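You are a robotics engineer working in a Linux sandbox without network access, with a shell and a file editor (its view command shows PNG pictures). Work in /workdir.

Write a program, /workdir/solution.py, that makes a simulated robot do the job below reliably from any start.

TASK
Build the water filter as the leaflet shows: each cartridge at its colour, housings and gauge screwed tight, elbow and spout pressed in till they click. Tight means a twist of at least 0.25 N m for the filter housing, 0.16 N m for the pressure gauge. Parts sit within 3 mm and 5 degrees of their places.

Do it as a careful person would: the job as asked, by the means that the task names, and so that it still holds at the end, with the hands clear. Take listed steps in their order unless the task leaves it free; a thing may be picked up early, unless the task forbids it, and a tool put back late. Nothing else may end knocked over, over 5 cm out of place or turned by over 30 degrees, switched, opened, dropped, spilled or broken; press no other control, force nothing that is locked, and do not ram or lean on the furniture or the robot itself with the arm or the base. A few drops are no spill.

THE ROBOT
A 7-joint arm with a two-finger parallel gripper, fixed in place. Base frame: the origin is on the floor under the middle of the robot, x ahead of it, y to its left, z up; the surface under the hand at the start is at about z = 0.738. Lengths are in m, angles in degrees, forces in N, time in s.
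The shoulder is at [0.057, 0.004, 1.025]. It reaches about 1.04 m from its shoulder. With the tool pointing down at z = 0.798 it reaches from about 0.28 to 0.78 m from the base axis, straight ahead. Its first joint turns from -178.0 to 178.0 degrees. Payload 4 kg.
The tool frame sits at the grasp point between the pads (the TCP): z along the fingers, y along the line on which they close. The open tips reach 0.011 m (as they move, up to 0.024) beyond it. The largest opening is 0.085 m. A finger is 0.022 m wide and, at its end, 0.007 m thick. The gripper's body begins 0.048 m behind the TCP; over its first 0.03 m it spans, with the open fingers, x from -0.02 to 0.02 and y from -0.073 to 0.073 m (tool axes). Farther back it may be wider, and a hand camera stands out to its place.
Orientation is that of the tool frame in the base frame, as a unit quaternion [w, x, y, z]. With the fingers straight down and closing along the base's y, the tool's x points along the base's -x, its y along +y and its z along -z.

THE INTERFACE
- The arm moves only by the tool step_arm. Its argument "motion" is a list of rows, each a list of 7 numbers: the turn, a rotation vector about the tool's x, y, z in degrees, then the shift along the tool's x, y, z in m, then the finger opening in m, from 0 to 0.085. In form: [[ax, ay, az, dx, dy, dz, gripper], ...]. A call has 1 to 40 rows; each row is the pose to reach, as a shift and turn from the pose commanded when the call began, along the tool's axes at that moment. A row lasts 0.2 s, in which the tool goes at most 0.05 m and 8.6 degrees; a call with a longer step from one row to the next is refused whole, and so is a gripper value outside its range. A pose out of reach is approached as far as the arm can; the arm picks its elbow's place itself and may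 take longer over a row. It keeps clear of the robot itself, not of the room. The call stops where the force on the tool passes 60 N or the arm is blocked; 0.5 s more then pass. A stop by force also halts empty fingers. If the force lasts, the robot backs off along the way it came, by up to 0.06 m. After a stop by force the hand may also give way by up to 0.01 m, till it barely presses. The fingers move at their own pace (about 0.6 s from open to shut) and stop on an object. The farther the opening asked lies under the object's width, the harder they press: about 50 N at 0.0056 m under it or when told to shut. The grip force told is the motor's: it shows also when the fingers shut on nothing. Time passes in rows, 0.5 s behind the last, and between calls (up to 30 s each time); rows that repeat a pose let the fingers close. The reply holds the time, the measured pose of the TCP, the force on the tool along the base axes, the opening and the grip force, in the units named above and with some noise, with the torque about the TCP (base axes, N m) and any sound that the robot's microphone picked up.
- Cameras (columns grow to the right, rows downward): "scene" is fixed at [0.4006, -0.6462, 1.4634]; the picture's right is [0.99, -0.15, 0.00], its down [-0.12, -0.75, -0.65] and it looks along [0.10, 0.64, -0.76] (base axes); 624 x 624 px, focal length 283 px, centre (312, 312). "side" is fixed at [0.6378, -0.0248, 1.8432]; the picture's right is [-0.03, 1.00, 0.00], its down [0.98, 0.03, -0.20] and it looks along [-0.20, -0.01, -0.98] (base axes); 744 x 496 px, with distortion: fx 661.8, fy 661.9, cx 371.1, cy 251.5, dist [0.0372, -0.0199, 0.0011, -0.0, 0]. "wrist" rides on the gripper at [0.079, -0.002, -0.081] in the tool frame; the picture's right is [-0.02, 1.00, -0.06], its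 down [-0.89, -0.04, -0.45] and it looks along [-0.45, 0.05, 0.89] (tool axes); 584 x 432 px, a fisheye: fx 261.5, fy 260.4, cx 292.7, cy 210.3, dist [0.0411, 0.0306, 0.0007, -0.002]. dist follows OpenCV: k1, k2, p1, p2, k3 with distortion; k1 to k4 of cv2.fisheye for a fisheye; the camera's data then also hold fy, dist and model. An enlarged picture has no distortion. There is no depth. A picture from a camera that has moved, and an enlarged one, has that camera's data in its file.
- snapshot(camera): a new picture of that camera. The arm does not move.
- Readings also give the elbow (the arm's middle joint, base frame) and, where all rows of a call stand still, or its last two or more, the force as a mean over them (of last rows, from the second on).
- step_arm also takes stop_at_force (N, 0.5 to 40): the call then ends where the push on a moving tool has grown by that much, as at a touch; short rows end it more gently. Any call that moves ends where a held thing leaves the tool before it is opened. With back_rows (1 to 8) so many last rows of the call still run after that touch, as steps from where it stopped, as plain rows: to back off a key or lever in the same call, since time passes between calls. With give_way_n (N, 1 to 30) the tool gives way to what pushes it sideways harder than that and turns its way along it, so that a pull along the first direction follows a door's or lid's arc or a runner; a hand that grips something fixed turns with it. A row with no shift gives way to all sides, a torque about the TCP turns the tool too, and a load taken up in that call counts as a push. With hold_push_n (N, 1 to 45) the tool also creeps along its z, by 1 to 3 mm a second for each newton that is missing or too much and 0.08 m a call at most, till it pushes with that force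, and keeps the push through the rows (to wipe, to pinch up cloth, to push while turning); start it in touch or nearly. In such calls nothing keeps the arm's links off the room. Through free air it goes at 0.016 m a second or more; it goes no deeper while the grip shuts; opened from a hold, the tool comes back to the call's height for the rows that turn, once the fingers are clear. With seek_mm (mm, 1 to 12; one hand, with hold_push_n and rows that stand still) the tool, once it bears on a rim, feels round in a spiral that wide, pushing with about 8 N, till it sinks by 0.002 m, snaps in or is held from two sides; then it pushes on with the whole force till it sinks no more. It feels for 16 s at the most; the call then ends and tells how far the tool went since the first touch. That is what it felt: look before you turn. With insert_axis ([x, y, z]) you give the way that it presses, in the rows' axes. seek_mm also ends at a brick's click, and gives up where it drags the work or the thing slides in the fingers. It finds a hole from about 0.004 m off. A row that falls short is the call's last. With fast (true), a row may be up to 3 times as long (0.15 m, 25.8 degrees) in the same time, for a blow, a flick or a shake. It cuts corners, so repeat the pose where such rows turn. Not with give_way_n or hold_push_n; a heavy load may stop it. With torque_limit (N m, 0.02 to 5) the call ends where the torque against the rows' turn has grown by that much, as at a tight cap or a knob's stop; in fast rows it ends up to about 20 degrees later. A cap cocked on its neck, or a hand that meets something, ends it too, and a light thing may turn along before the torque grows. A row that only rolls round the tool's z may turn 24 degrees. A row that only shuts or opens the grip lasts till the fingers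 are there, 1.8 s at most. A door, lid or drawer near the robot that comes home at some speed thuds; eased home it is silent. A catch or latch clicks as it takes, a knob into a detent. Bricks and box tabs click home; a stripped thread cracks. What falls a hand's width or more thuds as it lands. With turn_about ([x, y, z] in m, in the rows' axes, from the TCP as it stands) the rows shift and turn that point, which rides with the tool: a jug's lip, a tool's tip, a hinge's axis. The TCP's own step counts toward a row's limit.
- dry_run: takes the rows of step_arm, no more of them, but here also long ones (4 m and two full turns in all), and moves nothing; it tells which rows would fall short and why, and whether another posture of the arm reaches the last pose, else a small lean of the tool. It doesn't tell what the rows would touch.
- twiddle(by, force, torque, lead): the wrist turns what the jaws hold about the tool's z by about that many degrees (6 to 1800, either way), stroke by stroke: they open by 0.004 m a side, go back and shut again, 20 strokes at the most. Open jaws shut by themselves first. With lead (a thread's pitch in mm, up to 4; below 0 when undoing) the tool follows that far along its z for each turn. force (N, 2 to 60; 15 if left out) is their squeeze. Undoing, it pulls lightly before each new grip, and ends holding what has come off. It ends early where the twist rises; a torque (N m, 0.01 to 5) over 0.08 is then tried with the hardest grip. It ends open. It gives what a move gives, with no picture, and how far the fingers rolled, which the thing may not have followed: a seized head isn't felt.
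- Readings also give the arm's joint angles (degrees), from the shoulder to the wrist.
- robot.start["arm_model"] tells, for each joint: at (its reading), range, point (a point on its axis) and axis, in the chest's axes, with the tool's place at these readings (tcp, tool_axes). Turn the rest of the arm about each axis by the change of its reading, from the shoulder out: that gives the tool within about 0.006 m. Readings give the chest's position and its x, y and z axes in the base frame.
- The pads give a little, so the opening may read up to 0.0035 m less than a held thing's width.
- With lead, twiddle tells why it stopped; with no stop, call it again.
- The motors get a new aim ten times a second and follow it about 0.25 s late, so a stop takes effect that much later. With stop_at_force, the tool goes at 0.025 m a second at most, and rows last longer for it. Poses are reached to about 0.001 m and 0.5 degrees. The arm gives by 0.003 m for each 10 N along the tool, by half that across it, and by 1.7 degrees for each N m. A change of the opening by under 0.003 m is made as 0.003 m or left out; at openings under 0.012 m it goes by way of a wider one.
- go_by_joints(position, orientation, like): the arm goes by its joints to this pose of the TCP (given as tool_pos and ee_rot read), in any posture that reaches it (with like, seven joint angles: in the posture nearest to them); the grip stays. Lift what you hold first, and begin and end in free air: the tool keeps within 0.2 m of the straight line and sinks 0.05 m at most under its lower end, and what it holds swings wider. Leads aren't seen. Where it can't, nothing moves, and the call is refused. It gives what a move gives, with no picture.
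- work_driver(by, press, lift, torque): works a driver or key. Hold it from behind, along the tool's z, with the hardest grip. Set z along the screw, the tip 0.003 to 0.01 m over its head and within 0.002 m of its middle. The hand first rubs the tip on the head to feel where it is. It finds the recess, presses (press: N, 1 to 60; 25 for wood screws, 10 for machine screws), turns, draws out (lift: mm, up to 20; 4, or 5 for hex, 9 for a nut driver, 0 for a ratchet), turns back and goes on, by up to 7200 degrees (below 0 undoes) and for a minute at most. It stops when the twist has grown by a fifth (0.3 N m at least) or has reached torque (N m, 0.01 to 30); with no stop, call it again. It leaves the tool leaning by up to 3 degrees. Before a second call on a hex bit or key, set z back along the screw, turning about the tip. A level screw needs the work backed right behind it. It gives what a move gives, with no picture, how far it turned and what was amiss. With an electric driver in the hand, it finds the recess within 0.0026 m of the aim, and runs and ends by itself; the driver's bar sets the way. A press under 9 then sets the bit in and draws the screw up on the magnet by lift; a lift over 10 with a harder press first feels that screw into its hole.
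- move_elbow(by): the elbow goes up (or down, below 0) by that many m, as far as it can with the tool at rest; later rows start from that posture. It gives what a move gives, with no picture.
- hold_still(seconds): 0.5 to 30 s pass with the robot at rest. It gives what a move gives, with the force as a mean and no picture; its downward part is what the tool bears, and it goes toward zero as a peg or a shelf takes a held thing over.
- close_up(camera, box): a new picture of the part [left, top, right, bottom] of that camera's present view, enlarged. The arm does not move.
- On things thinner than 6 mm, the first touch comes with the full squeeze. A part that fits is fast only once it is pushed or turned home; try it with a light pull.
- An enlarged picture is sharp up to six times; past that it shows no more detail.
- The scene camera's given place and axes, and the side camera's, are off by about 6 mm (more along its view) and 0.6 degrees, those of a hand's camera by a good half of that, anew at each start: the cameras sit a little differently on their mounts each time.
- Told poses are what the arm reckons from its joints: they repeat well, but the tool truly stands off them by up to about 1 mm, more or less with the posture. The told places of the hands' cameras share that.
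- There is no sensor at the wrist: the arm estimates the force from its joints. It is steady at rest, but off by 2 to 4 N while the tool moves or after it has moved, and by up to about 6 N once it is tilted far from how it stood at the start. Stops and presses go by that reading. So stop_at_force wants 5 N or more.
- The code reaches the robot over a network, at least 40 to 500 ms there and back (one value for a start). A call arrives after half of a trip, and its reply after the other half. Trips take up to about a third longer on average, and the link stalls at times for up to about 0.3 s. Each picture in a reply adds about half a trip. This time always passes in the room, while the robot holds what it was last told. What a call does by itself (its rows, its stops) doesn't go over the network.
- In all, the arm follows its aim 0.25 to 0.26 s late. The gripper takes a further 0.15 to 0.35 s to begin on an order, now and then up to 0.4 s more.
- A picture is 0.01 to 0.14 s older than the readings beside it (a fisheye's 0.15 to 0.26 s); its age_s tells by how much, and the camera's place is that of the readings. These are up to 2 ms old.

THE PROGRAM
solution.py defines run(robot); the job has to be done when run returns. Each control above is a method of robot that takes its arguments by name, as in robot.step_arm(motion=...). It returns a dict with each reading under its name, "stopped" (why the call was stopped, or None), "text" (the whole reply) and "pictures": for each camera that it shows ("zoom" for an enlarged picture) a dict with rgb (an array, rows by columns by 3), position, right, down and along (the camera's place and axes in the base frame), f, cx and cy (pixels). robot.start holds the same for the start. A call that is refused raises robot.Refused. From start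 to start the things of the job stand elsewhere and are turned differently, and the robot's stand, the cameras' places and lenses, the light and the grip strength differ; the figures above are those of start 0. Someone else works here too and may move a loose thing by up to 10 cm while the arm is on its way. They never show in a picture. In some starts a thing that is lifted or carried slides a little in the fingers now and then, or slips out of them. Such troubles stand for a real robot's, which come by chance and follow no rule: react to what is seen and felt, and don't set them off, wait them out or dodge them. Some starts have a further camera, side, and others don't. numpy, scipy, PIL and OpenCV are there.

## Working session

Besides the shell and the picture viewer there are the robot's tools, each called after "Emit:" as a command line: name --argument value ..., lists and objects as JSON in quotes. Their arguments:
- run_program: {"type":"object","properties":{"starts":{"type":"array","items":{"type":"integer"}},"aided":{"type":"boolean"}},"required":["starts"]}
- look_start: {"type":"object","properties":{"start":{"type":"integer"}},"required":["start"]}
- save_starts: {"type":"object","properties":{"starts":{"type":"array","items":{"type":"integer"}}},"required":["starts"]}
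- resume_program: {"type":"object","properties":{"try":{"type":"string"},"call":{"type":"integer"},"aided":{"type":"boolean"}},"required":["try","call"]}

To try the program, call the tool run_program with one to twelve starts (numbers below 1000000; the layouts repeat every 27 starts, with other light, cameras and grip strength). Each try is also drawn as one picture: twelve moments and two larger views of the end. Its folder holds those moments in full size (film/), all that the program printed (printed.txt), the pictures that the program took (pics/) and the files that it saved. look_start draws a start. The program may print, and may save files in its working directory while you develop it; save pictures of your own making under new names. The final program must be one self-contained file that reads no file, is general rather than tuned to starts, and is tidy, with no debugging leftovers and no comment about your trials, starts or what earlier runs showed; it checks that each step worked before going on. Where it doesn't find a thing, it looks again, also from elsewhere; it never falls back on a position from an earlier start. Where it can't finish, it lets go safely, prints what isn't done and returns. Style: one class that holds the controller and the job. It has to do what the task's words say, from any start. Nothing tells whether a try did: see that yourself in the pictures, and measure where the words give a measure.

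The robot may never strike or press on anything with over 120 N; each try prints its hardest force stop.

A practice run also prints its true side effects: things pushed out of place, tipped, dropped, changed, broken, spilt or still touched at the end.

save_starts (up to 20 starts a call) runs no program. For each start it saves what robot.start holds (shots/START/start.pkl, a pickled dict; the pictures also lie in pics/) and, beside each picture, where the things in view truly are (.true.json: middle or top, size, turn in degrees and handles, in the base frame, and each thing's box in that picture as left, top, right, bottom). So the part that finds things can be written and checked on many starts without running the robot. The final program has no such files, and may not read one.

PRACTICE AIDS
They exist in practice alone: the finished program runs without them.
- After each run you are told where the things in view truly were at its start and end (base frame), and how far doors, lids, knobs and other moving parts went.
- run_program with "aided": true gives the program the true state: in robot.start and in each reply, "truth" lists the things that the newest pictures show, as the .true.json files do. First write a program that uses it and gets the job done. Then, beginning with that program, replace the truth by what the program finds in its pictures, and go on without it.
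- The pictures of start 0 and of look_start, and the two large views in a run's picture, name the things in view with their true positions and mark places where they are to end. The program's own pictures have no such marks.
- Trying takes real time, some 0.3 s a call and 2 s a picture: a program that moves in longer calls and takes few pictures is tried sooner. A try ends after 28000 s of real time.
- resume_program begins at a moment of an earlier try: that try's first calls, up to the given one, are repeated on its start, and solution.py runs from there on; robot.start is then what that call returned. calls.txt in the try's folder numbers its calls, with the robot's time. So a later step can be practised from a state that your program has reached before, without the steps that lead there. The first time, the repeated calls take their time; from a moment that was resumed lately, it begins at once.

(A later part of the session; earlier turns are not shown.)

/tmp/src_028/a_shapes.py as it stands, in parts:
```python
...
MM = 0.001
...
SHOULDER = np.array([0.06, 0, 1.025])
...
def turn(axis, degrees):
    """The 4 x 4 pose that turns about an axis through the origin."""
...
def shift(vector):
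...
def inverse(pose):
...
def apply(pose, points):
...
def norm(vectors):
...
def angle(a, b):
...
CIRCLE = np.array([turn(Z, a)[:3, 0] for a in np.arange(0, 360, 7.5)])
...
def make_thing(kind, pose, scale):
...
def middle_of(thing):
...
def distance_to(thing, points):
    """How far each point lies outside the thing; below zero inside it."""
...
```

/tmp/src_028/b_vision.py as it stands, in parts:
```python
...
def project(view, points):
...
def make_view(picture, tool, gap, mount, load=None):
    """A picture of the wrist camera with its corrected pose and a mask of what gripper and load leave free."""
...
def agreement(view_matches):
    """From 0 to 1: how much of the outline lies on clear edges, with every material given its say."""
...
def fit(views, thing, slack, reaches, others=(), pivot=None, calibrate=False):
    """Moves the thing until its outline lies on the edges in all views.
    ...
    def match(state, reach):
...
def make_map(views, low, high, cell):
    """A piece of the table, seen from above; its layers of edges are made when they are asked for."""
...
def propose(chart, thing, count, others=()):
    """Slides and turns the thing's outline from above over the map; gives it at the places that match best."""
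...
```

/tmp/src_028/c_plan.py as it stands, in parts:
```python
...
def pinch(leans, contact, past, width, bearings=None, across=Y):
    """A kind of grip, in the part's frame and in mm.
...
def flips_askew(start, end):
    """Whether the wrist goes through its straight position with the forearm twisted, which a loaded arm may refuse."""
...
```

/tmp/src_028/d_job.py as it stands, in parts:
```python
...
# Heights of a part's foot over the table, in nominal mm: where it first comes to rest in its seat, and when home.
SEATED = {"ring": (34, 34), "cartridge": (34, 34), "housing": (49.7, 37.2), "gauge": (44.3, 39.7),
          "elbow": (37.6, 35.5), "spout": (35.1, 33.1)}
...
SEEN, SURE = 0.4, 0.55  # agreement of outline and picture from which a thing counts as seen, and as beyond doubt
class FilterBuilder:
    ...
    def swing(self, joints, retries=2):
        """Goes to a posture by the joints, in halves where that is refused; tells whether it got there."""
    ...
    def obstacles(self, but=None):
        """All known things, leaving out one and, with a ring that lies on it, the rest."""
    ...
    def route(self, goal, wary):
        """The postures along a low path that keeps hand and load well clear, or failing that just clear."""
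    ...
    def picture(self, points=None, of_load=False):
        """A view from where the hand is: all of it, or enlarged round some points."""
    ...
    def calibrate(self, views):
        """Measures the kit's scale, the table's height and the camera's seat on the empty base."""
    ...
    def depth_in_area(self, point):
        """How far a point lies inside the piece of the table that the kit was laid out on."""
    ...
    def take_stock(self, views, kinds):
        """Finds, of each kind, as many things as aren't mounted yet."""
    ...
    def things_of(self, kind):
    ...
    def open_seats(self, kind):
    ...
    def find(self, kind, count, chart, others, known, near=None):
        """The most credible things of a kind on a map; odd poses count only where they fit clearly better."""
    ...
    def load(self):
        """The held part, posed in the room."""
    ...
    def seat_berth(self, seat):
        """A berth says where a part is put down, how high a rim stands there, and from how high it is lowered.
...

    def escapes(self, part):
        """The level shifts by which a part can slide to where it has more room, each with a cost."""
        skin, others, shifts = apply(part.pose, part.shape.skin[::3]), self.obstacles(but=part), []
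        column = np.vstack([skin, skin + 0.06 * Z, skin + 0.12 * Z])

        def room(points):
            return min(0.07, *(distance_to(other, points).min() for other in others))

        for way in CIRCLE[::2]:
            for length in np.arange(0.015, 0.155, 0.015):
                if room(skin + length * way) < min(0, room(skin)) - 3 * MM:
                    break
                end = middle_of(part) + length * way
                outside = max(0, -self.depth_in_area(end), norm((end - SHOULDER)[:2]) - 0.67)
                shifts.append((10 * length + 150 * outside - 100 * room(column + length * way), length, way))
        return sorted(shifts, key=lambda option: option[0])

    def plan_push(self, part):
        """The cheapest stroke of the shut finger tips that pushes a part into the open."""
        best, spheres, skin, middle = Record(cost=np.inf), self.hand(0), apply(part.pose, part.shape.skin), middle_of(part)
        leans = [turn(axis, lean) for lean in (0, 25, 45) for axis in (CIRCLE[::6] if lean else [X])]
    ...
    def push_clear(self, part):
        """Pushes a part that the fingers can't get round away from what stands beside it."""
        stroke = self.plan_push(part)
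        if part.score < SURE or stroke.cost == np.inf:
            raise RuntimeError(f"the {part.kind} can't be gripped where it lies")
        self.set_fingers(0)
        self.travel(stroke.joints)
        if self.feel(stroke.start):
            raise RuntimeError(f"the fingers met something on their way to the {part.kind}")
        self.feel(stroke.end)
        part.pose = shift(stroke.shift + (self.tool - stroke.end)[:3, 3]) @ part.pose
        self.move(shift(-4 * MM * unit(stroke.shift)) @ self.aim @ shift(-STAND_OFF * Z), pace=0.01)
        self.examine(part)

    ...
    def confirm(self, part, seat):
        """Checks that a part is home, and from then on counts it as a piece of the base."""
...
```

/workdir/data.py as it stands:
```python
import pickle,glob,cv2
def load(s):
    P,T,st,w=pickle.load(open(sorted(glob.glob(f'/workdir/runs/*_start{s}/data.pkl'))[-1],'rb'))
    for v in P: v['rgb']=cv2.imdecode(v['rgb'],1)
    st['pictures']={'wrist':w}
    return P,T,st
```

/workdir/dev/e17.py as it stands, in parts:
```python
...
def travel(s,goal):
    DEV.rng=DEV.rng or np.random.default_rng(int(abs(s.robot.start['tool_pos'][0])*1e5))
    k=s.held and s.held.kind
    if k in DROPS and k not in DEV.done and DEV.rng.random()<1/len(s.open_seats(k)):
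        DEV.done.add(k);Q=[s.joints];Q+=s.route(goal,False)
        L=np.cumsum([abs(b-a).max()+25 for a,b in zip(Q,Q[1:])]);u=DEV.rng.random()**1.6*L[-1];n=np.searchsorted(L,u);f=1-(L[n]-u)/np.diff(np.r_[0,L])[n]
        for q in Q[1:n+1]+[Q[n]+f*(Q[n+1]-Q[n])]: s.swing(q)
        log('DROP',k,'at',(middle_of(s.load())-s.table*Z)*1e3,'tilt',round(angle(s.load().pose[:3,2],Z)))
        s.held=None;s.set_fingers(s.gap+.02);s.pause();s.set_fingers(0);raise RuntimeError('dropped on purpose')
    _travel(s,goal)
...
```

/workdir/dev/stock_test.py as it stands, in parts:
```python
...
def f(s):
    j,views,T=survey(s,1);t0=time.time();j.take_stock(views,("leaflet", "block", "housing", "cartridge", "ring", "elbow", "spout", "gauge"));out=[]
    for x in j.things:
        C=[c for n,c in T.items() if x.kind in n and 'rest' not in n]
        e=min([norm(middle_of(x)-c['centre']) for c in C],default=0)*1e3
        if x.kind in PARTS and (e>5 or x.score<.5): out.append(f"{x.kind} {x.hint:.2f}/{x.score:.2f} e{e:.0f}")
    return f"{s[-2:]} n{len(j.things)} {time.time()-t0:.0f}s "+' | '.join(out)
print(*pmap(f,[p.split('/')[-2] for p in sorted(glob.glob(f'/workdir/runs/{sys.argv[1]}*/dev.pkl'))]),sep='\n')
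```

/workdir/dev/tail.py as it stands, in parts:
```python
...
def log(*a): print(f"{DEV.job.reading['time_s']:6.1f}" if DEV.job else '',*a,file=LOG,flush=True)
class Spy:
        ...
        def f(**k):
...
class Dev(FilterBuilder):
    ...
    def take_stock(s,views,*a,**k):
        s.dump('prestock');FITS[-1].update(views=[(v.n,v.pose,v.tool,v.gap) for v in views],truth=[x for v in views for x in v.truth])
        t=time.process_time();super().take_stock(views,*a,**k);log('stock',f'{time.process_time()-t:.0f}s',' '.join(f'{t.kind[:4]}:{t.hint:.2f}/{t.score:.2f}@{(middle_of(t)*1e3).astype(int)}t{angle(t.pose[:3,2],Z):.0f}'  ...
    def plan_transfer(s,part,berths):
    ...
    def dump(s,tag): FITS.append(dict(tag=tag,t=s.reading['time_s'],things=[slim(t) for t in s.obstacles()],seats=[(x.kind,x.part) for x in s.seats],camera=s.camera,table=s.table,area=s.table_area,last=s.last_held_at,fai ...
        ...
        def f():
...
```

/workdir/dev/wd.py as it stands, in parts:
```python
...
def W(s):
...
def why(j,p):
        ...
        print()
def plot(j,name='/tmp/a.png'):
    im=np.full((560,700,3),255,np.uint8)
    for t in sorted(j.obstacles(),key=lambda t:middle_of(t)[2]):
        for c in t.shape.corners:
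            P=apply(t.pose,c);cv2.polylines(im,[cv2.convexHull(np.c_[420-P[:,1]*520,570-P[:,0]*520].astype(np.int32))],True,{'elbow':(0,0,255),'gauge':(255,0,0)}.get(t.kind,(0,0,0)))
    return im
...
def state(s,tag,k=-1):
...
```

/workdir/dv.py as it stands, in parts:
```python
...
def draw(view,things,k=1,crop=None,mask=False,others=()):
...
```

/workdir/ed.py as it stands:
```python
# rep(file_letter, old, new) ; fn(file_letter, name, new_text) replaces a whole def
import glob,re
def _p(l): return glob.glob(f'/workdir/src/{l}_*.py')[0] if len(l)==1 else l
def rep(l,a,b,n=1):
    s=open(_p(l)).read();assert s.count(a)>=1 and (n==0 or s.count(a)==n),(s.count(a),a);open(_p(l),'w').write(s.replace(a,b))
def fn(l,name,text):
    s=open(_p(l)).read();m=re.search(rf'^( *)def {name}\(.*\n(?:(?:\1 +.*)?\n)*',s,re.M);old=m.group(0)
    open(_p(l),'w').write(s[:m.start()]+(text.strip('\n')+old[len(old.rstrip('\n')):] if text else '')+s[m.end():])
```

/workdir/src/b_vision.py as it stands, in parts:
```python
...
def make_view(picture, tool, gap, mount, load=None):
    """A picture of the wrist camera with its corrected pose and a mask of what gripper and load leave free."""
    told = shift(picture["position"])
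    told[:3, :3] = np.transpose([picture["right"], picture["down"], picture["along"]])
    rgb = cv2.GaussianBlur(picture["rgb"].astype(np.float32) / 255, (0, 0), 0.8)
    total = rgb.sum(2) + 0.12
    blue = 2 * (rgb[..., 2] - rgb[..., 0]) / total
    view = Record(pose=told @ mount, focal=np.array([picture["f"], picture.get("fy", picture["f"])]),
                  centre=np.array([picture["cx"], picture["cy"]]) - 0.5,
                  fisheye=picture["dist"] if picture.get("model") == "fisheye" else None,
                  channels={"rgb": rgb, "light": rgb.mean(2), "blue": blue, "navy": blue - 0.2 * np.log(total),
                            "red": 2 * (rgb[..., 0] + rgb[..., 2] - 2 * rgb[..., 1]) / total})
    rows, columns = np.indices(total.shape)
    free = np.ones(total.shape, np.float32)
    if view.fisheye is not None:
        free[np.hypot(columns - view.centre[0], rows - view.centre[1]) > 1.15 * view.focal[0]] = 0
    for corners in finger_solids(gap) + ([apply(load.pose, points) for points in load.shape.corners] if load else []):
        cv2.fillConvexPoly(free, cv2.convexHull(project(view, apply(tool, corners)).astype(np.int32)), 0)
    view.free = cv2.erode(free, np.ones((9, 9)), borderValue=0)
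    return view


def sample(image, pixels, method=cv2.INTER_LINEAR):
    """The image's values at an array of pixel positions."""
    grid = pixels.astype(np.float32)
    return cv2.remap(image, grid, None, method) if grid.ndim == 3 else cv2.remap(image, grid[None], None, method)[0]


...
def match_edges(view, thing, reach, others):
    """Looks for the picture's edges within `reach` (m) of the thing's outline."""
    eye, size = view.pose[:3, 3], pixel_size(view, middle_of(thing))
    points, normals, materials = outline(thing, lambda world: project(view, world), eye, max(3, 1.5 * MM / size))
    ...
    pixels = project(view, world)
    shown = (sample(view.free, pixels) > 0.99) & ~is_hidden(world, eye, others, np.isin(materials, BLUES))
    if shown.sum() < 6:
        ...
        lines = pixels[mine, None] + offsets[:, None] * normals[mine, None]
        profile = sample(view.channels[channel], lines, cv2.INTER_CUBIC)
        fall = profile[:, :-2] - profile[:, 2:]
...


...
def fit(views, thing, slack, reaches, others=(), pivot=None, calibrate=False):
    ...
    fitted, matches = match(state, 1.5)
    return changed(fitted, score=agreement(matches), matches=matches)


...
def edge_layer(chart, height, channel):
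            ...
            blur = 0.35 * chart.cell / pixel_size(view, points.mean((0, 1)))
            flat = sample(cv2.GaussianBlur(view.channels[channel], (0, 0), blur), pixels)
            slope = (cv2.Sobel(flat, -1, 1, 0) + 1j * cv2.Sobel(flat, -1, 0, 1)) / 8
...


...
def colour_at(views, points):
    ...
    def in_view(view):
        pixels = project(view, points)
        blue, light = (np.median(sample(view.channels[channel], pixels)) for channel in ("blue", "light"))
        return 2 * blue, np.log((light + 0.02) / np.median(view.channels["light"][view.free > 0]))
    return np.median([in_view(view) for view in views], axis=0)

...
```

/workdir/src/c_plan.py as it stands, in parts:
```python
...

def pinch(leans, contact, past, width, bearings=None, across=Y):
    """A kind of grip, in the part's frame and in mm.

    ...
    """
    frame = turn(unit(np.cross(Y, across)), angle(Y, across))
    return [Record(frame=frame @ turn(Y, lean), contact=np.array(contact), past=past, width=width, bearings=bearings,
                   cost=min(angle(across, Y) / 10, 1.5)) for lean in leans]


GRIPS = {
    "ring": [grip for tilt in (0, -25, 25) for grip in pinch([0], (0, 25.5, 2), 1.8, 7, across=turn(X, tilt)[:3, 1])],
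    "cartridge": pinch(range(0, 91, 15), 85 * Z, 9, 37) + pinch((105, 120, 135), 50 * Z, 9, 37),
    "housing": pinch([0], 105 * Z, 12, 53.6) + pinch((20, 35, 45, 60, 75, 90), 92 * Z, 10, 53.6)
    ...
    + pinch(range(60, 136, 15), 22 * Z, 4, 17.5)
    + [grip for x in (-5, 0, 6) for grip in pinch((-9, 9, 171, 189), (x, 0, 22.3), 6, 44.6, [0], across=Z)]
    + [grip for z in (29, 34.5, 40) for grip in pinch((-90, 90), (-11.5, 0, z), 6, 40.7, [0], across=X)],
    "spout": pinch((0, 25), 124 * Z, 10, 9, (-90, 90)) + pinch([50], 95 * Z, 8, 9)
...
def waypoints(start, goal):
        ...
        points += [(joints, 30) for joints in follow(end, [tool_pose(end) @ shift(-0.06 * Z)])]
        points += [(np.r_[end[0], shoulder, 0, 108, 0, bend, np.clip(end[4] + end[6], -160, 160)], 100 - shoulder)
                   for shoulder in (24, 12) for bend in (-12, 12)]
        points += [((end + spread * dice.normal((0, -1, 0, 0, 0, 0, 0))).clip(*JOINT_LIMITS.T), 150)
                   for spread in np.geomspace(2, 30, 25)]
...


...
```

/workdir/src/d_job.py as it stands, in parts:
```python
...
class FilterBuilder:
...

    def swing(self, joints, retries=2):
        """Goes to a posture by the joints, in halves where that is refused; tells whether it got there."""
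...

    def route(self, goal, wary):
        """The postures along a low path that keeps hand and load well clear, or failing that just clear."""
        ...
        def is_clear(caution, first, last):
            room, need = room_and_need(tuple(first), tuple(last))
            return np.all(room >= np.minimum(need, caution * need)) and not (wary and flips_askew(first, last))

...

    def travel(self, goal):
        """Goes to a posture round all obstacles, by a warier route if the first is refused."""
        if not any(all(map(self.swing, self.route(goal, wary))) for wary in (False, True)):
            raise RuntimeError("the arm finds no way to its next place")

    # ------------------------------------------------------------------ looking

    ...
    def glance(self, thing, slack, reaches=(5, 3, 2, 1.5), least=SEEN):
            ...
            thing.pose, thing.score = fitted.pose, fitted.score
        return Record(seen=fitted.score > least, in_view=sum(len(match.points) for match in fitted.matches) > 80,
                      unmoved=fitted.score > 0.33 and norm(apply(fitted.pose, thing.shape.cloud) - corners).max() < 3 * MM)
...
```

```bash
cd /workdir && cat > /tmp/e.py <<'EOF'
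from ed import *
# 1 memory
rep('b','''    rgb = cv2.GaussianBlur(picture["rgb"].astype(np.float32) / 255, (0, 0), 0.8)
    total = rgb.sum(2) + 0.12
    blue = 2 * (rgb[..., 2] - rgb[..., 0]) / total
''','')
rep('b','''                  channels={"rgb": rgb, "light": rgb.mean(2), "blue": blue, "navy": blue - 0.2 * np.log(total),
                            "red": 2 * (rgb[..., 0] + rgb[..., 2] - 2 * rgb[..., 1]) / total})
    rows, columns = np.indices(total.shape)
    free = np.ones(total.shape, np.float32)
''','''                  colours=cv2.GaussianBlur(picture["rgb"].astype(np.uint16) * 200, (0, 0), 0.8))
    free = np.ones(view.colours.shape[:2], np.uint8)
    rows, columns = np.indices(free.shape)
''')
rep('b','''def sample(image''','''def tint(colours, channel):
    """One channel of a view's colours: all three, their lightness, or how red, blue or dark blue they are."""
    rgb = colours.astype(np.float32) / (200 * 255)
    if channel == "rgb":
        return rgb
    red, green, blue = np.moveaxis(rgb, -1, 0)
    if channel == "light":
        return (red + green + blue) / 3
    total = red + green + blue + 0.12
    if channel == "red":
        return 2 * (red + blue - 2 * green) / total
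    return 2 * (blue - red) / total - (0.2 * np.log(total) if channel == "navy" else 0)


def sample(image''')
rep('b','(sample(view.free, pixels) > 0.99)','(sample(view.free, pixels) > 0)')
rep('b','profile = sample(view.channels[channel], lines, cv2.INTER_CUBIC)','profile = tint(sample(view.colours, lines, cv2.INTER_CUBIC), channel)')
rep('b','score=agreement(matches), matches=matches)','score=agreement(matches), points_in_view=sum(len(m.points) for m in matches))')
rep('b','flat = sample(cv2.GaussianBlur(view.channels[channel], (0, 0), blur), pixels)','flat = tint(sample(cv2.GaussianBlur(view.colours.astype(np.float32), (0, 0), blur), pixels), channel)')
rep('b','''        pixels = project(view, points)
        blue, light = (np.median(sample(view.channels[channel], pixels)) for channel in ("blue", "light"))
        return 2 * blue, np.log((light + 0.02) / np.median(view.channels["light"][view.free > 0]))
''','''        colours = sample(view.colours, project(view, points))
        blue, light = (np.median(tint(colours, channel)) for channel in ("blue", "light"))
        return 2 * blue, np.log((light + 0.02) / np.median(tint(view.colours[view.free > 0], "light")))
''')
rep('d','in_view=sum(len(match.points) for match in fitted.matches) > 80','in_view=fitted.points_in_view > 80')
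# 2 grips
rep('c','bearings=None, across=Y):','bearings=None, across=Y, cost=0):')
rep('c','''    return [Record(frame=frame @ turn(Y, lean), contact=np.array(contact), past=past, width=width, bearings=bearings,
                   cost=min(angle(across, Y) / 10, 1.5)) for lean in leans]''','''    return [Record(frame=frame @ turn(Y, lean), contact=np.array(contact), past=past, width=width, bearings=bearings,
                   cost=cost) for lean in leans]''')
rep('c','''    "ring": [grip for tilt in (0, -25, 25) for grip in pinch([0], (0, 25.5, 2), 1.8, 7, across=turn(X, tilt)[:3, 1])],''','''    "ring": [grip for tilt in (0, -25, 25)
             for grip in pinch([0], (0, 25.5, 2), 1.8, 7, across=turn(X, tilt)[:3, 1], cost=abs(tilt) / 5)],''')
rep('c','[0], across=Z)]','[0], Z, cost=1.5)]')
rep('c','[0], across=X)]','[0], X, cost=1.5)]')
# 3 routes
fn('c','flips_askew','')
rep('c','''        points += [(np.r_[end[0], shoulder, 0, 108, 0, bend, np.clip(end[4] + end[6], -160, 160)], 100 - shoulder)
                   for shoulder in (24, 12) for bend in (-12, 12)]
''','')
rep('d','def swing(self, joints, retries=2)','def swing(self, joints, retries=5)')
rep('d','def route(self, goal, wary)','def route(self, goal)')
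rep('d',' and not (wary and flips_askew(first, last))','')
fn('d','travel','''
    def travel(self, goal):
        """Goes to a posture round all obstacles."""
        if not all(map(self.swing, self.route(goal))):
            raise RuntimeError("the arm finds no way to its next place")
''')
rep('dev/e17.py','s.route(goal,False)','s.route(goal)')
EOF
PYTHONPATH=. python /tmp/e.py; cat dv.py | head -30; cat dev/refusals.py; ./py dev/refusals.py | tail -60; ls runs | tail -8; ls runs/028*58/ ; python -c "
from PIL import Image;import glob,collections
print(collections.Counter(Image.open(p).size for p in glob.glob('runs/028*58/pics/*.png')))"
```

```text
# offline helpers
import sys,time,pickle,glob;sys.path.insert(0,'/workdir')
for f in sorted(glob.glob('/workdir/src/[abc]_*.py')): exec(compile(open(f).read(),f,'exec'))
from data import load
from mont import mont
np.set_printoptions(precision=4,suppress=True,linewidth=170)
cv2.setNumThreads(1)
NEW=[4,5,7,9,10,15,16,18,20,22,23,24];OLD=[1,2,3,8,13,17]
def V(v,mount=np.eye(4)):
    T=shift(v['p']);T[:3,:3]=v['R'];w=make_view(v,T,v['gap'],mount);w.raw=v;w.tool=T;return w
def draw(view,things,k=1,crop=None,mask=False,others=()):
    im=view.raw['rgb'].copy()
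    if mask: im[view.free<.5]=im[view.free<.5]//2+np.uint8([60,0,0])
    o=np.zeros(2)
    if crop is not None:
        c=project(view,middle_of(things[0]));h=1.25*things[0].shape.radius/pixel_size(view,middle_of(things[0]));o=c-h;k=crop/(2*h)
        im=cv2.warpAffine(im,np.array([[k,0,-o[0]*k],[0,k,-o[1]*k]]),(crop,crop),flags=cv2.INTER_CUBIC)
    elif k!=1: im=cv2.warpAffine(im,np.array([[k,0,0],[0,k,0.]]),(int(im.shape[1]*k),int(im.shape[0]*k)),flags=cv2.INTER_CUBIC)
    for t in things:
        m=match_edges(view,t,.0015,others)
        if m is None: continue
        for p,off,s in zip(project(view,apply(t.pose,m.points)),m.offset,m.strength):
            good=s*np.exp(-.5*(off/max(.6,.0005/m.size))**2)>.4
            cv2.circle(im,tuple(((p-o)*k*8).astype(int).tolist()),8,(0,255,0) if good else (255,0,255),-1,cv2.LINE_AA,3)
    return im
def label(im,s): cv2.putText(im,str(s),(4,16),0,.5,(0,0,0),3);cv2.putText(im,str(s),(4,16),0,.5,(255,255,0),1);return im
def pmap(f,xs):
    import multiprocessing as mp
    with mp.Pool(2) as p: return p.map(f,xs,1)
def cal(s):
exec(open('/workdir/dev/wd.py').read())
import re
R=[];OK=[]
for p in sorted(glob.glob('/workdir/runs/02[4-6]*/log.txt')):
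    last=None;held=False
    for l in open(p):
        m=re.search(r'\[([^\]]*)\]',l)
        if '.go_b' in l:
            q=np.array(m.group(1).split(),float)
            if last is not None: OK.append((p[-10:-8],l.split()[0],last,q,held))
            last=q
        elif '.step' in l:
            r=np.array(m.group(1).split(),float);held=r[6]==0
            if abs(r[:6]).max()>0: last=None
        elif 'REFUSED go_by' in l and last is not None: R.append((p[-10:-8],l.split()[0],last,np.array(m.group(1).split(),float),held))
def feat(a,b):
    T=np.array([tool_pose(q) for q in np.linspace(a,b,15)]);t=T[:,:3,3]
    return dict(z=(t[[0,-1],2]*1e3-738).astype(int).tolist(),dip=int((t[[0,-1],2].min()-t[:,2].min())*1e3),L=int(norm(t[0]-t[-1])*1e3),r=int(norm((t-SHOULDER)[:,:2]).min()*1e3))
print(len(R),len(OK))
for held in (0,1):
  for flip in (0,1):
    n=lambda S:sum(1 for s in S if s[4]==held and (s[2][5]*s[3][5]<0)==flip);print('held',held,'flip',flip,n(R),n(OK))
97 4892
held 0 flip 0 6 3870
held 0 flip 1 0 83
held 1 flip 0 17 845
held 1 flip 1 74 94
028_start54
028_start57
028_start58
028_start60
028_start61
028_start63
028_start66
028_start67
log.txt
pics
printed.txt
solution.py
Counter({(584, 584): 60, (584, 432): 49, (624, 624): 1, (744, 496): 1})
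```

```bash
cd /workdir && cat > /tmp/r.py <<'EOF'
src=open('/workdir/dev/refusals.py').read().replace('02[4-6]','02[4-8]')
exec(src)
F=[(s,1) for s in R if s[4]]+[(s,0) for s in OK if s[4]]
import collections
for flip in (0,1):
    C=collections.defaultdict(lambda:[0,0])
    for s,r in F:
        if (s[2][5]*s[3][5]<0)==flip: C[int(abs(s[2]-s[3]).max()//15*15)][r]+=1
    print('flip',flip,sorted(C.items()))
for s,r in sorted([f for f in F if f[1]],key=lambda f:abs(f[0][2]-f[0][3]).max())[:14]: print(s[:2],s[2].astype(int),s[3].astype(int))
EOF
./py /tmp/r.py; grep -h REFUSED runs/02[78]*/log.txt | cut -c20-200 | sed 's/\[.*//' | sort | uniq -c
```

```text
163 7496
held 0 flip 0 8 5964
held 0 flip 1 0 139
held 1 flip 0 32 1257
held 1 flip 1 123 136
flip 0 [(0, [334, 1]), (15, [318, 2]), (30, [268, 2]), (45, [145, 5]), (60, [83, 0]), (75, [55, 7]), (90, [23, 2]), (105, [10, 8]), (120, [7, 0]), (135, [3, 1]), (150, [4, 0]), (165, [2, 0]), (180, [2, 1]), (195, [1, 1]), (210, [0, 2]), (225, [1, 0]), (270, [1, 0])]
flip 1 [(15, [25, 3]), (30, [35, 30]), (45, [27, 31]), (60, [28, 35]), (75, [13, 16]), (90, [5, 4]), (105, [3, 2]), (120, [0, 2])]
('45', '1020.9') [  63   34    9  136 -129  -83  -11] [  63   19   11  135 -136  -97   -8]
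('44', '2133.2') [  96   34    0  118 -101  -84    1] [ 111   35    0  119 -117 -100   21]
('63', '1374.5') [  28   21    0  115 -102   -8  -50] [ 25  29   0  99 -75  14 -29]
('63', '1371.4') [  28   21    0  115 -102   -8  -50] [ 24  31   0  98 -72  15 -27]
('45', '1020.9') [  63   34    9  136 -129  -83  -11] [  63    4   12  135 -144 -112   -5]
('62', '786.2') [ 34  20   0 112 -80 -15  61] [ 40  23   0 101 -50  14  61]
('45', '1433.5') [ -9  27   0 115  96  -7 -75] [ -4  28   0 102  65  19 -51]
('50', '888.4') [-49  25   0 123  81  -9 -55] [-33  31   0 102  77  14 -23]
('35', '701.6') [ 33  19  -1 114 -81 -18  63] [ 40  20   0 106 -49   9  64]
('63', '1374.5') [  28   21    0  115 -102   -8  -50] [ 14  28   0  99 -69  17 -33]
('28', '1036.8') [-28  42   0  85  75  -8 -55] [-26  39   0  80  41  24 -55]
('51', '1266.6') [-20  29   0 115  96 -19  19] [ 10  24   0 107  77   8  52]
('50', '888.4') [-49  25   0 123  81  -9 -55] [-29  35   0  90  55  25 -37]
('29', '529.1') [ 17  27   0 113 -99 -21  18] [  8  27   0 105 -79  15  -9]
     76 o_by_joints it found no way there; nothing moved 
```

```bash
cd /workdir && /usr/bin/time -v ./py dev/stock_test.py 027 2>&1 | grep -v "^\s" ; true
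```

```text
bash: line 483: /usr/bin/time: No such file or directory
```

```bash
cd /workdir && sed -i 's|return f"{s\[-2:\]} n{len(j.things)}|import resource;return f"{s[-2:]} {resource.getrusage(0).ru_maxrss//1024}MB n{len(j.things)}|' dev/stock_test.py && ./py dev/stock_test.py 027; mv src src_new; cp -r /tmp/src_028 src; ./py dev/stock_test.py 027; rm -r src; mv src_new src
```

```text
28 211MB n15 27s 
29 214MB n15 24s ring 0.60/0.49 e1 | gauge 0.38/0.30 e5
35 218MB n15 24s ring 0.58/0.48 e1 | ring 0.60/0.47 e0 | ring 0.60/0.46 e1 | spout 0.60/0.50 e3
37 212MB n15 25s 
48 218MB n15 23s ring 0.59/0.46 e3
51 214MB n15 23s gauge 0.53/0.49 e1
52 218MB n15 21s 
53 214MB n15 23s 
28 276MB n15 20s 
29 280MB n15 18s ring 0.62/0.50 e1 | ring 0.60/0.49 e1 | gauge 0.38/0.31 e5
35 289MB n15 19s ring 0.58/0.48 e1 | ring 0.61/0.46 e0 | ring 0.61/0.46 e1 | spout 0.60/0.49 e3
37 279MB n15 20s 
48 289MB n15 20s ring 0.62/0.49 e2 | ring 0.59/0.46 e3
51 280MB n15 21s gauge 0.53/0.49 e1
52 289MB n15 21s 
53 284MB n15 23s 
```

```bash
cd /workdir && grep -v "^ *[0-9.]*  *\.\(step\|go_b\)" runs/028_start58/log.txt | cut -c1-260 | tail -42; ls runs/028_start58/pics/*.png | sed 's/.*\///' | tr '\n' ' ' | sed 's/_wrist.png/w/g;s/_zoom.png/z/g'; cat $(ls runs/028_start58/pics/*.json | tail -1)
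```

```text
 143.8  plan ring 4 2.4 ((0, 0), 0) 1.2s
 150.2   #2 refit ring sc 0.86 moved [-0.3  0.0 -0.1] [ 0.0 -0.0  0.0] err [-0.6  0.4 -0.2] tilt 0.6/0
 159.9   #3 load ring sc 0.84 moved [-0.3  0.1  0.0] [ 0.5 -0.8  0.6] err [-0.9 -0.1  0.2] tilt 0.5/0
 165.3   #4 refit base sc 0.74 moved [ 0.2  0.2 -0.2] [-0.0  0.0  0.0] err [-0.9  0.5  0.5] tilt 0.0/0 yaw -66.5/-67.0
 166.8   #5 load ring sc 0.83 moved [-0.4 -0.2 -0.2] [-0.0 -0.1  0.7] err [-0.9  0.4  0.4] tilt 0.3/0
 182.0   #6 exam ring sc 0.81 moved [-0.4 -1.3 -0.4] [ 2.0 -0.5 -0.1] err [-0.5  0.0  0.4] tilt 2.2/0
 182.0 CONFIRM ring (0, 35) {'aside': 0.5, 'above': -0.4, 'lean': 2.2, 'turn': 0.0} True
 182.0 == next ring
 182.0  plan ring 1 2.5 ((0, 0), 0) 1.2s
 182.0  plan ring 1 2.5 ((0, 180), 0) 1.3s
 194.8   #8 exam ring sc 0.88 moved [-0.3  0.3 -0.0] [ 0.4 -0.2  0.6] err [-0.5 -0.0 -0.1] tilt 0.4/0
 194.8  plan ring 4 2.5 ((0, 0), 0) 1.2s
 200.8   #10 refit ring sc 0.88 moved [-0.3  0.0 -0.1] [ 0.0 -0.0 -0.0] err [-0.8  0.0 -0.2] tilt 0.4/0
 210.0   #11 load ring sc 0.85 moved [-0.2  0.5 -0.3] [ 0.4 -0.5 -0.7] err [-0.7  0.1  0.3] tilt 0.2/0
 215.5   #12 refit base sc 0.72 moved [ 0.1 -0.4  0.3] [ 0.0 -0.0 -0.1] err [-0.8  0.1  0.8] tilt 0.0/0 yaw -66.6/-67.0
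 216.9   #13 load ring sc 0.82 moved [ 0.2  0.1 -0.2] [-0.1 -0.0 -0.2] err [-0.7 -0.5  0.3] tilt 0.3/1
 232.7   #14 exam ring sc 0.74 moved [-0.2  0.1  8.3] [-12.6  -0.2 -75.8] err [-0.6  0.4 -0.6] tilt 12.0/12
 256.3   #16 exam ring sc 0.80 moved [-0.3  0.3 -1.3] [ 1.3  0.3 -1.1] err [-0.8  0.3 -0.2] tilt 1.3/0
 256.3 CONFIRM ring (-100, 35) {'aside': 0.4, 'above': -1.3, 'lean': 1.4, 'turn': -0.0} True
 256.3 == next ring
 264.8   #18 exam ring sc 0.89 moved [-2.1  4.1 -0.1] [ 0.3 -0.5  0.4] err [-0.9  0.1 -0.5] tilt 0.3/0
 264.8  plan ring 4 2.5 ((0, 0), 0) 1.4s
 272.0   #20 refit ring sc 0.89 moved [ 0.0 -0.4  0.0] [ 0.0 -0.0  0.0] err [-0.9 -0.3 -0.4] tilt 0.3/0
 281.1   #21 load ring sc 0.83 moved [-0.2 -0.3  0.2] [ 0.2 -0.1  0.6] err [-0.4  0.5  0.8] tilt 0.7/0
 283.2 DROP ring at [491.9 405.6  83.9] tilt 0
 286.8 SETBACK RuntimeError: dropped on purpose < f mount_next mount_next mount_next put hover travel
 343.3  ODD ring [514.1 392.2 761.5] 0.15 3s
 343.3 stock 44s rest:0.60/0.00@[490 481 740]t0 leaf:0.60/0.76@[866 239 868]t0 bloc:0.57/0.52@[ 544 -179  743]t0 hous:0.62/0.68@[701  70 758]t89 hous:0.61/0.64@[512 -28 758]t91 hous:0.54/0.60@[366  93 757]t90 cart:0.81/0.67@[361 608 781]t0 cart:0.70/0.70@[589 
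 343.3 == next ring
 382.4  ODD ring [488.7 374.5 729.1] 0.04 1s
 382.4   #22 exam ring sc 0.44 moved [0.0 0.2 4.8] [-8.7  8.5  2.8] err [ -4.3 -10.2 -21.1] tilt 1.4/55
 382.4  plan ring 4 inf  0.4s
 382.4  PUSH ring inf  377.8s
 382.4 SETBACK RuntimeError: the ring can't be gripped where it lies < f mount_next mount_next mount_next push_clear
 477.2  ODD ring [514.1 392.2 761.5] 0.2 4s
 477.2 stock 46s rest:0.60/0.00@[490 481 740]t0 leaf:0.60/0.78@[866 239 868]t0 bloc:0.60/0.49@[ 543 -179  743]t0 hous:0.64/0.65@[701  69 758]t90 hous:0.61/0.64@[511 -28 759]t91 hous:0.54/0.66@[366  93 756]t90 cart:0.72/0.71@[589 593 781]t0 cart:0.81/0.67@[361 
 477.2 == next ring
 516.7  ODD ring [490.2 373.0 733.9] 0.04 1s
 516.7   #24 exam ring sc 0.45 moved [-1.5  1.6 -0.0] [0.6 2.7 0.4] err [ -4.3 -10.3 -21.1] tilt 1.4/55
 516.7  plan ring 4 inf  0.4s
 516.7  PUSH ring inf  365.2s
 516.7 SETBACK RuntimeError: the ring can't be gripped where it lies < f mount_next mount_next mount_next push_clear
000_scene.png 000_side.png 000w 007w 011w 014w 019w 022w 026w 029w 033w 037w 040w 044w 048w 052z 056z 060z 064z 068z 071z 076z 083z 088z 090z 099z 102z 106z 109z 114z 121z 125z 127z 136z 140z 150z 153z 157z 160z 164z 171z 182w 184z 187w 189z 193w 196w 199w 202w 204z 208w 210z 213w 216w 219w 221z 225w 227z 230w 234z 237z 244w 246z 249w 251z 254w 256z 260w 262z 265w 267z 270w 272z 275w 277z 280w 282z 286w 288z 291w 293z 296w 298z 301w 303z 307z 310z 317w 319z 322w 324z 327w 329z 332w 334z 337w 339z 343w 345z 348w 350z 353w 355z 358w 360z 363w 365z 368w 370z 374w 376z {"position": [0.486, -0.148, 1.1818], "right": [-0.3383, -0.9405, -0.0314], "down": [-0.9168, 0.3219, 0.2367], "along": [-0.2124, 0.1088, -0.9711], "f": 532.8, "cx": 260.2, "cy": 462.5, "age_s": 0.161}
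```

```bash
cd /workdir && head -3 runs/028_start58/log.txt | cut -c1-200; grep calibrate runs/028_start58/log.txt; cat > /tmp/e.py <<'EOF'
from ed import *
fn('b','is_possible','''
def is_possible(thing, others):
    """Whether the thing is within the work area and not inside another one."""
    offset = (middle_of(thing) - SHOULDER)[:2]
    if thing.kind == "leaflet" and angle(thing.pose[:2, 1], offset) > 70:
        return False
    cores = [corners.mean(0) for corners in thing.shape.corners] + [thing.shape.middle]
    cores = apply(thing.pose, thing.shape.middle + 0.0265 * thing.scale * CIRCLE[::6] if thing.kind == "ring" else cores)
    depths = -distance_to(thing, cores)
    return 0.2 < norm(offset) < 1.05 and not any(
        np.mean(distance_to(other, cores) < depths / 2) > 0.3 or distance_to(thing, middle_of(other)) < 0
        for other in others if other.kind != "ring" or thing.kind == "ring")
''')
EOF
PYTHONPATH=. python /tmp/e.py
cat > dev/t58.py <<'EOF'
exec(open('/workdir/dev/wd.py').read())
import json,os
j=W(4);cam=j.camera
def pic(n,mount=np.eye(4)):
    p=glob.glob(f'runs/028_start58/pics/{n:03d}_[wz]*.png')[0];d=json.load(open(p[:-4]+'.json'));d['rgb']=cv2.imread(p)[...,::-1].copy()
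    told=shift(d['position']);told[:3,:3]=np.transpose([d['right'],d['down'],d['along']]);v=make_view(d,told@inverse(cam),.085,mount);v.raw=d;return v
N=sorted(int(p.split('/')[-1][:3]) for p in glob.glob('runs/028_start58/pics/*_[wz]*.png'))
if not os.path.exists('/tmp/j58.pkl'):
    views=[pic(n) for n in N if 0<n<=48];j.table=.738;j.mount=np.eye(4);j.things=[];j.table_area=None
    for s in j.seats: s.part=None
    chart=make_map(views[:3],(.1,-.6),(1,.8),.006)
    j.base=max((fit(views[:3],g,(10,10,8,.3,.3,5),(12,8,6,4,3,2),calibrate=True) for sc_ in (.95,1,1.05) for g in propose(chart,make_thing('base',shift(.738*Z),sc_),2)),key=lambda b:b.score)
    j.calibrate(views);j.calibrate([pic(n,j.mount) for n in N if 48<n<=68]+views);print(j.base.score,j.base.scale)
    j.take_stock(views,("leaflet","block","housing","cartridge","ring","elbow","spout","gauge"));pickle.dump(vars(j),open('/tmp/j58.pkl','wb'))
vars(j).update(pickle.load(open('/tmp/j58.pkl','rb')))
for seat,r in zip(j.open_seats('ring')[:2],j.things_of('ring')): r.pose=j.seat_berth(seat).pose;j.confirm(r,seat)
j.things=[t for t in j.things if t.kind!='ring'];j.last_held_at=np.array([.514,.392,.7615]);j.failed_grips=[None]
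show=lambda L:[print(t.kind,f'{t.hint:.2f}/{t.score:.2f}',middle_of(t)*1e3,round(angle(t.pose[:3,2],Z))) for t in L]
views=[pic(n,j.mount) for n in N if 182<=n<=230]
f=j.find('ring',1,make_map(views,(.05,-.7),(1.15,.95),.003),j.obstacles(),[]);show(f)
v2=[pic(n,j.mount) for n in (234,237)];m=middle_of(f[0])
f=j.find('ring',1,make_map(v2,m-.12,m+.12,.002),j.obstacles(),f,m);show(f)
p=f[0];j.things.append(p);why(j,p)
t=time.time();g=j.plan_push(p);print(g.cost,time.time()-t)
cv2.imwrite('/tmp/a.png',np.hstack([draw(v,[p],crop=330,others=j.obstacles(but=p)) for v in v2])[...,::-1])
EOF
./py dev/t58.py
```

```text
   2.2     .step [   0.0    0.0    0.0   76.9  219.0 -128.5   85.0]  p [ 419.5    0.2 1148.4] F [ 2.0 -0.2 -1.3] Tz -0.07 g 85.3   
  11.8     .go_b [ 3  6  4 81  0 92  0]  p [ 420.0    0.3 1147.9] F [ 0.7 -0.3 -0.7] Tz -0.1 g 85.3   
  12.7     .step [ 0.0  0.0  0.0  0.0  0.0  0.0 85.0]  p [ 420.0    0.3 1147.9] F [ 0.6 -0.4 -0.6] Tz -0.11 g 85.3   
  59.6 calibrate 12 0.70 s 1.011 [-2.3  0.3 -2.9] [ 1.8 -3.6 -0.3] err [-1.0  0.0  1.7] tilt 0.0/0 yaw -66.6/-67.0
 103.8 calibrate 16 0.68 s 1.012 [-3.3 -0.3 -1.9] [ 1.4 -2.8 -0.7] err [-1.1  0.3  0.7] tilt 0.0/0 yaw -66.5/-67.0
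0.6732615570679163 1.011649746698086
ring 0.47/0.58 [491.5973 384.9459 755.6326] 56
ring 0.47/0.83 [491.8378 385.3239 754.8473] 56
ring at [491 385 754] r 0.58 tilt 56 axis rel 26 low -1.4 [('base', -5)]
   0 24 reach 0 ok 0 []
   1 30 reach 0 ok 0 []
   2 20 reach 0 ok 0 []
-4.449999999996353 18.550036907196045
```

```bash
cd /workdir && cat > /tmp/e.py <<'EOF'
from ed import *
fn('d','escapes','''
    def escapes(self, part):
        """For each level direction in which a part can slide, the length that gives it most room, and a cost."""
        skin, others, shifts = apply(part.pose, part.shape.skin[::3]), self.obstacles(but=part), []
        column = np.vstack([skin, skin + 0.06 * Z, skin + 0.12 * Z])

        def room(points):
            return min(0.07, *(distance_to(other, points).min() for other in others))

        for way in CIRCLE[::2]:
            options = []
            for length in np.arange(0.015, 0.155, 0.015):
                if room(skin + length * way) < min(0, room(skin)) - 3 * MM:
                    break
                end = middle_of(part) + length * way
                outside = max(0, -self.depth_in_area(end), norm((end - SHOULDER)[:2]) - 0.67)
                options.append((10 * length + 150 * outside - 100 * room(column + length * way), length))
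            shifts += [(*option, way) for option in sorted(options)[:1]]
        return sorted(shifts, key=lambda option: option[0])
''')
rep('d','''        stroke = self.plan_push(part)
        if part.score < SURE or stroke.cost == np.inf:
''','''        stroke = self.plan_push(part) if part.score > SURE else None
        if stroke is None or stroke.cost == np.inf:
''')
EOF
PYTHONPATH=. python /tmp/e.py; grep " PUSH" runs/02[5-8]*/log.txt | cut -c1-200
cat > /tmp/t.py <<'EOF'
exec(open('/workdir/dev/wd.py').read())
np.set_printoptions(precision=1)
for p in sorted(glob.glob('/workdir/runs/02[5-8]*/dev.pkl')):
    s=p.split('/')[-2];L=[l for l in open(p[:-7]+'log.txt') if ' PUSH' in l]
    for k,l in enumerate(L):
        j=state(s,'push',k);kind=l.split()[2];P=j.things_of(kind)
        part=min(P,key=lambda p:min(distance_to(o,apply(p.pose,p.shape.skin)).min() for o in j.obstacles(but=p)))
        t=time.time();g=j.plan_push(part);print(s,kind,round(g.cost,1),g.cost<np.inf and g.shift*1e3,round(time.time()-t))
EOF
./py /tmp/t.py; grep -v "^ *[0-9.]*  *\.\(step\|go_b\)" runs/028_start60/log.txt | grep -n "elbow" | cut -c1-170 | head -60
```

```text
runs/027_start37/log.txt:1627.4  PUSH spout 9.0 (array([-30.0,  52.0,   0.0]), array([ 0.4, -0.1, -0.9]), array([-18,  64,   0,  46,  -1,  43, -40])) 2.7s
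runs/027_start37/log.txt:1658.1  PUSH spout 8.6 (array([-3.9, 14.5,  0.0]), array([ 0.1, -0.4, -0.9]), array([ -6,  72,   0,  29,  24,  70, -75])) 1.9s
runs/028_start58/log.txt: 382.4  PUSH ring inf  377.8s
runs/028_start58/log.txt: 516.7  PUSH ring inf  365.2s
runs/028_start63/log.txt:2391.0  PUSH spout -2.9 (array([129.9,  75.0,   0.0]), array([ 0.0,  0.0, -1.0]), array([ -41,   43,    0,   81,    0,   54, -108])) 5.0s
027_start37 spout 9.0 [-30.  52.   0.] 1
027_start37 spout 8.6 [-3.9 14.5  0. ] 1
028_start63 spout -2.9 [129.9  75.    0. ] 2
163:1502.1 == next elbow
164:1512.8   #101 exam elbow sc 0.89 moved [-0.4 -0.0 -0.2] [-0.3  0.1 -0.3] err [-0.8  0.6 -0.5] tilt 89.5/90 yaw -76.1/-76.0
165:1512.8  plan elbow 45 5.4 ((5, 180), 45) 4.0s
166:1529.3   #103 refit elbow sc 0.82 moved [ 0.1 -0.0 -0.1] [-0.0 -0.1 -0.0] err [-0.7  0.5 -0.6] tilt 89.5/90 yaw -76.1/-76.0
167:1539.6   #104 load elbow sc 0.86 moved [-0.3  0.1 -0.2] [-0.1 -0.3 -0.3] err [-0.3  0.5 -0.9] tilt 89.6/90 yaw -76.5/-77.0
168:1542.7 DROP elbow at [ 567.3 -240.0   93.4] tilt 90
171:1624.1 == next elbow
172:1658.5   #105 exam elbow sc 0.88 moved [ 0.1 -0.1  0.9] [ 0.0 -0.3 -0.7] err [-0.2  0.1  0.0] tilt 89.6/90 yaw 120.0/120.0
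173:1658.5  plan elbow 45 8.3 ((8, 180), 90) 3.7s
174:1673.2   #107 refit elbow sc 0.88 moved [-0.2 -0.4 -0.2] [ 0.0  0.0 -0.0] err [-0.4 -0.3 -0.1] tilt 89.6/90 yaw 120.1/120.0
175:1683.5   #108 load elbow sc 0.85 moved [-0.0 -0.3  0.0] [ 2.1 -0.6 -0.0] err [-0.3 -0.0  0.2] tilt 91.7/90 yaw 119.6/120.0
176:1694.5   #109 load elbow sc 0.84 moved [-0.3 -0.0  0.1] [ 0.2 -0.1  0.0] err [-0.2 -0.1  0.9] tilt 90.3/88 yaw -92.8/-93.0
177:1714.2   #110 exam elbow sc 0.90 moved [-0.6  0.2  0.3] [-0.0  0.5 -0.7] err [-1.2  1.1 -0.0] tilt 89.7/90 yaw -92.3/-93.0
178:1714.2  plan elbow 45 8.1 ((8, 180), 90) 3.4s
179:1727.3   #112 refit elbow sc 0.87 moved [ 0.0 -0.2 -0.1] [ 0.0  0.0 -0.0] err [-1.2  1.0 -0.1] tilt 89.7/90 yaw -92.3/-93.0
180:1737.3   #113 load elbow sc 0.86 moved [0.2 0.3 0.2] [ 1.3 -0.2 -0.0] err [-0.2  0.5 -0.3] tilt 91.1/90 yaw -92.5/-92.0
181:1741.0   #114 load elbow sc 0.86 moved [ 0.2 -0.3 -0.3] [ 0.3 -0.1  0.0] err [-0.5 -0.2 -0.2] tilt 90.3/89 yaw -92.9/-93.0
182:1761.0   #115 exam elbow sc 0.86 moved [-0.6  0.3  0.1] [-0.8  0.3 -0.5] err [-0.6  0.2 -0.4] tilt 89.5/90 yaw -92.6/-93.0
183:1761.0  plan elbow 45 8.1 ((8, 180), 90) 3.3s
184:1773.1   #117 refit elbow sc 0.86 moved [-0.2 -0.0 -0.0] [ 0.0  0.1 -0.0] err [-0.8  0.2 -0.5] tilt 89.5/90 yaw -92.6/-93.0
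185:1783.1   #118 load elbow sc 0.85 moved [ 0.4  0.2 -0.1] [ 1.2 -0.3 -0.0] err [-0.5 -0.0 -0.4] tilt 90.8/90 yaw -92.9/-93.0
186:1786.8   #119 load elbow sc 0.85 moved [-0.2 -0.1  0.0] [ 0.5 -0.0  0.1] err [-1.3  0.4 -0.0] tilt 90.7/89 yaw -92.8/-93.0
187:1806.5   #120 exam elbow sc 0.92 moved [-0.0  0.1  0.4] [ 0.0  0.2 -0.6] err [-1.1  0.5 -0.0] tilt 89.9/90 yaw -92.5/-93.0
188:1806.5  plan elbow 45 8.1 ((8, 180), 90) 3.3s
189:1818.8   #122 refit elbow sc 0.86 moved [-0.1  0.2 -0.1] [-0.0 -0.1 -0.0] err [-1.2  0.6 -0.1] tilt 89.9/90 yaw -92.6/-93.0
190:1828.9   #123 load elbow sc 0.86 moved [0.4 0.1 0.1] [ 1.1 -0.3 -0.0] err [-0.7  0.3 -0.5] tilt 91.2/90 yaw -92.7/-93.0
191:1832.5   #124 load elbow sc 0.86 moved [-0.2 -0.0 -0.2] [ 0.2 -0.0 -0.0] err [-0.4  0.0  0.3] tilt 90.3/89 yaw -92.6/-92.0
192:1852.3   #125 exam elbow sc 0.90 moved [-0.4  0.1  0.3] [ 0.5  0.5 -0.1] err [-0.4  0.9 -0.1] tilt 90.3/90 yaw -92.0/-92.0
193:1852.3  plan elbow 45 8.1 ((8, 180), 90) 3.3s
194:1865.0   #127 refit elbow sc 0.86 moved [ 0.0 -0.0 -0.0] [-0.0 -0.1 -0.0] err [-0.4  0.9 -0.1] tilt 90.2/90 yaw -92.2/-92.0
195:1875.2   #128 load elbow sc 0.83 moved [ 0.4  0.1 -0.0] [ 1.7 -0.2 -0.0] err [-0.6  0.3  0.1] tilt 91.9/90 yaw -92.4/-92.0
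196:1879.0   #129 load elbow sc 0.85 moved [-0.2  0.0  0.1] [0.1 0.0 0.1] err [-0.5 -0.2  0.6] tilt 90.2/88 yaw -92.7/-92.0
197:1899.3   #130 exam elbow sc 0.90 moved [-0.8  0.2  0.4] [ 0.5  0.4 -0.3] err [-1.5  0.7  0.1] tilt 90.2/90 yaw -92.2/-93.0
198:1899.3  plan elbow 45 8.1 ((8, 180), 90) 4.0s
199:1912.4   #132 refit elbow sc 0.86 moved [ 0.4  0.1 -0.1] [-0.0 -0.1 -0.0] err [-1.1  0.8  0.0] tilt 90.2/90 yaw -92.2/-93.0
200:1922.9   #133 load elbow sc 0.86 moved [0.2 0.2 0.1] [ 1.6 -0.3 -0.0] err [-0.6  0.4  0.2] tilt 91.8/90 yaw -92.7/-92.0
201:1926.7   #134 load elbow sc 0.86 moved [-0.1  0.1 -0.3] [ 0.1 -0.1 -0.0] err [-0.1  0.2  0.4] tilt 90.3/89 yaw -93.0/-93.0
202:1946.8   #135 exam elbow sc 0.91 moved [-0.9 -0.9  0.4] [-0.0  0.6 -0.4] err [-0.8  0.4 -0.0] tilt 90.0/90 yaw -92.1/-92.0
203:1946.8  plan elbow 45 8.1 ((8, 180), 90) 3.6s
204:1962.1   #137 refit elbow sc 0.86 moved [ 0.2 -0.3 -0.1] [-0.0 -0.1 -0.0] err [-0.6  0.1 -0.1] tilt 90.0/90 yaw -92.2/-92.0
205:1972.3   #138 load elbow sc 0.86 moved [ 0.3  0.3 -0.1] [ 1.5 -0.3 -0.0] err [-0.0  0.4  0.0] tilt 91.4/90 yaw -92.4/-92.0
206:1976.1   #139 load elbow sc 0.85 moved [-0.4 -0.1 -0.2] [-0.1 -0.0  0.0] err [-0.2  0.2 -0.2] tilt 90.0/89 yaw -92.7/-92.0
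207:1996.0   #140 exam elbow sc 0.90 moved [-0.3  0.1  0.4] [-0.3  0.4 -0.6] err [-0.5  0.4 -0.0] tilt 89.7/90 yaw -92.3/-93.0
208:1996.0 SETBACK RuntimeError: the elbow doesn't stay in its seat < f mount_next mount_next mount_next
210:2083.3 == next elbow
211:2124.0   #142 exam elbow sc 0.90 moved [-0.0 -0.2  0.5] [ 0.6  0.3 -0.0] err [-0.6  0.3  0.0] tilt 90.0/90 yaw -92.2/-93.0
212:2124.0  plan elbow 45 8.4 ((7, 180), 75) 3.9s
213:2138.0   #144 refit elbow sc 0.86 moved [ 0.1 -0.0 -0.1] [-0.0 -0.2 -0.0] err [-0.6  0.3 -0.1] tilt 90.0/90 yaw -92.4/-93.0
214:2148.0   #145 load elbow sc 0.84 moved [ 1.0  0.1 -0.1] [ 1.8 -0.3 -0.0] err [-0.2  0.6 -0.2] tilt 91.6/90 yaw -92.7/-92.0
215:2152.8   #146 load elbow sc 0.86 moved [ 0.0  0.1 -0.2] [ 0.4 -0.2 -0.0] err [-0.6  0.2 -0.1] tilt 90.4/89 yaw -98.3/-98.0
216:2172.2   #147 exam elbow sc 0.86 moved [ 0.4 -0.0  0.9] [0.1 0.1 0.3] err [-1.4  0.0  0.6] tilt 90.1/90 yaw -98.1/-98.0
217:2172.2  plan elbow 45 5.2 ((5, 180), 45) 4.3s
218:2190.0   #149 refit elbow sc 0.82 moved [-0.0 -0.1 -0.1] [-0.0 -0.2 -0.0] err [-1.5 -0.0  0.4] tilt 90.1/90 yaw -98.3/-98.0
219:2199.8   #150 load elbow sc 0.77 moved [ 1.2 -0.1 -0.5] [ 1.2 -0.4 -0.2] err [-0.5  0.3 -0.0] tilt 91.2/90 yaw -98.5/-98.0
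221:2227.3   #152 load elbow sc 0.79 moved [ 0.2 -0.3  0.0] [0.4 0.1 0.1] err [-0.6  0.0 -0.4] tilt 0.3/2 yaw 20.2/19.0
222:2269.3   #153 exam elbow sc 0.94 moved [ 4.3 -5.8 -4.1] [-0.2 -0.2 35.4] err [-0.9  0.5  0.3] tilt 0.2/0 yaw 56.3/56.0
224:2274.1  twist elbow [  59.8 -300.2] 40 cost 5.8 (2, 180) [ 4 61  0 36  0 82 30] 1.2s
225:2283.8   #156 refit elbow sc 0.88 moved [-0.0 -0.3  0.1] [-0.0  0.0  0.1] err [-0.9  0.2  0.4] tilt 0.2/0 yaw 56.3/56.0
226:2314.4   #157 exam elbow sc 0.91 moved [-0.1  0.2 -0.7] [-0.1 -0.1 -1.3] err [-1.0  0.3  0.7] tilt 0.1/0 yaw 94.9/95.0
228:2322.5  twist elbow [  21.3 -338.7] 7 cost 5.6 (3, 180) [12 66  0 26 14 91 71] 1.8s
```

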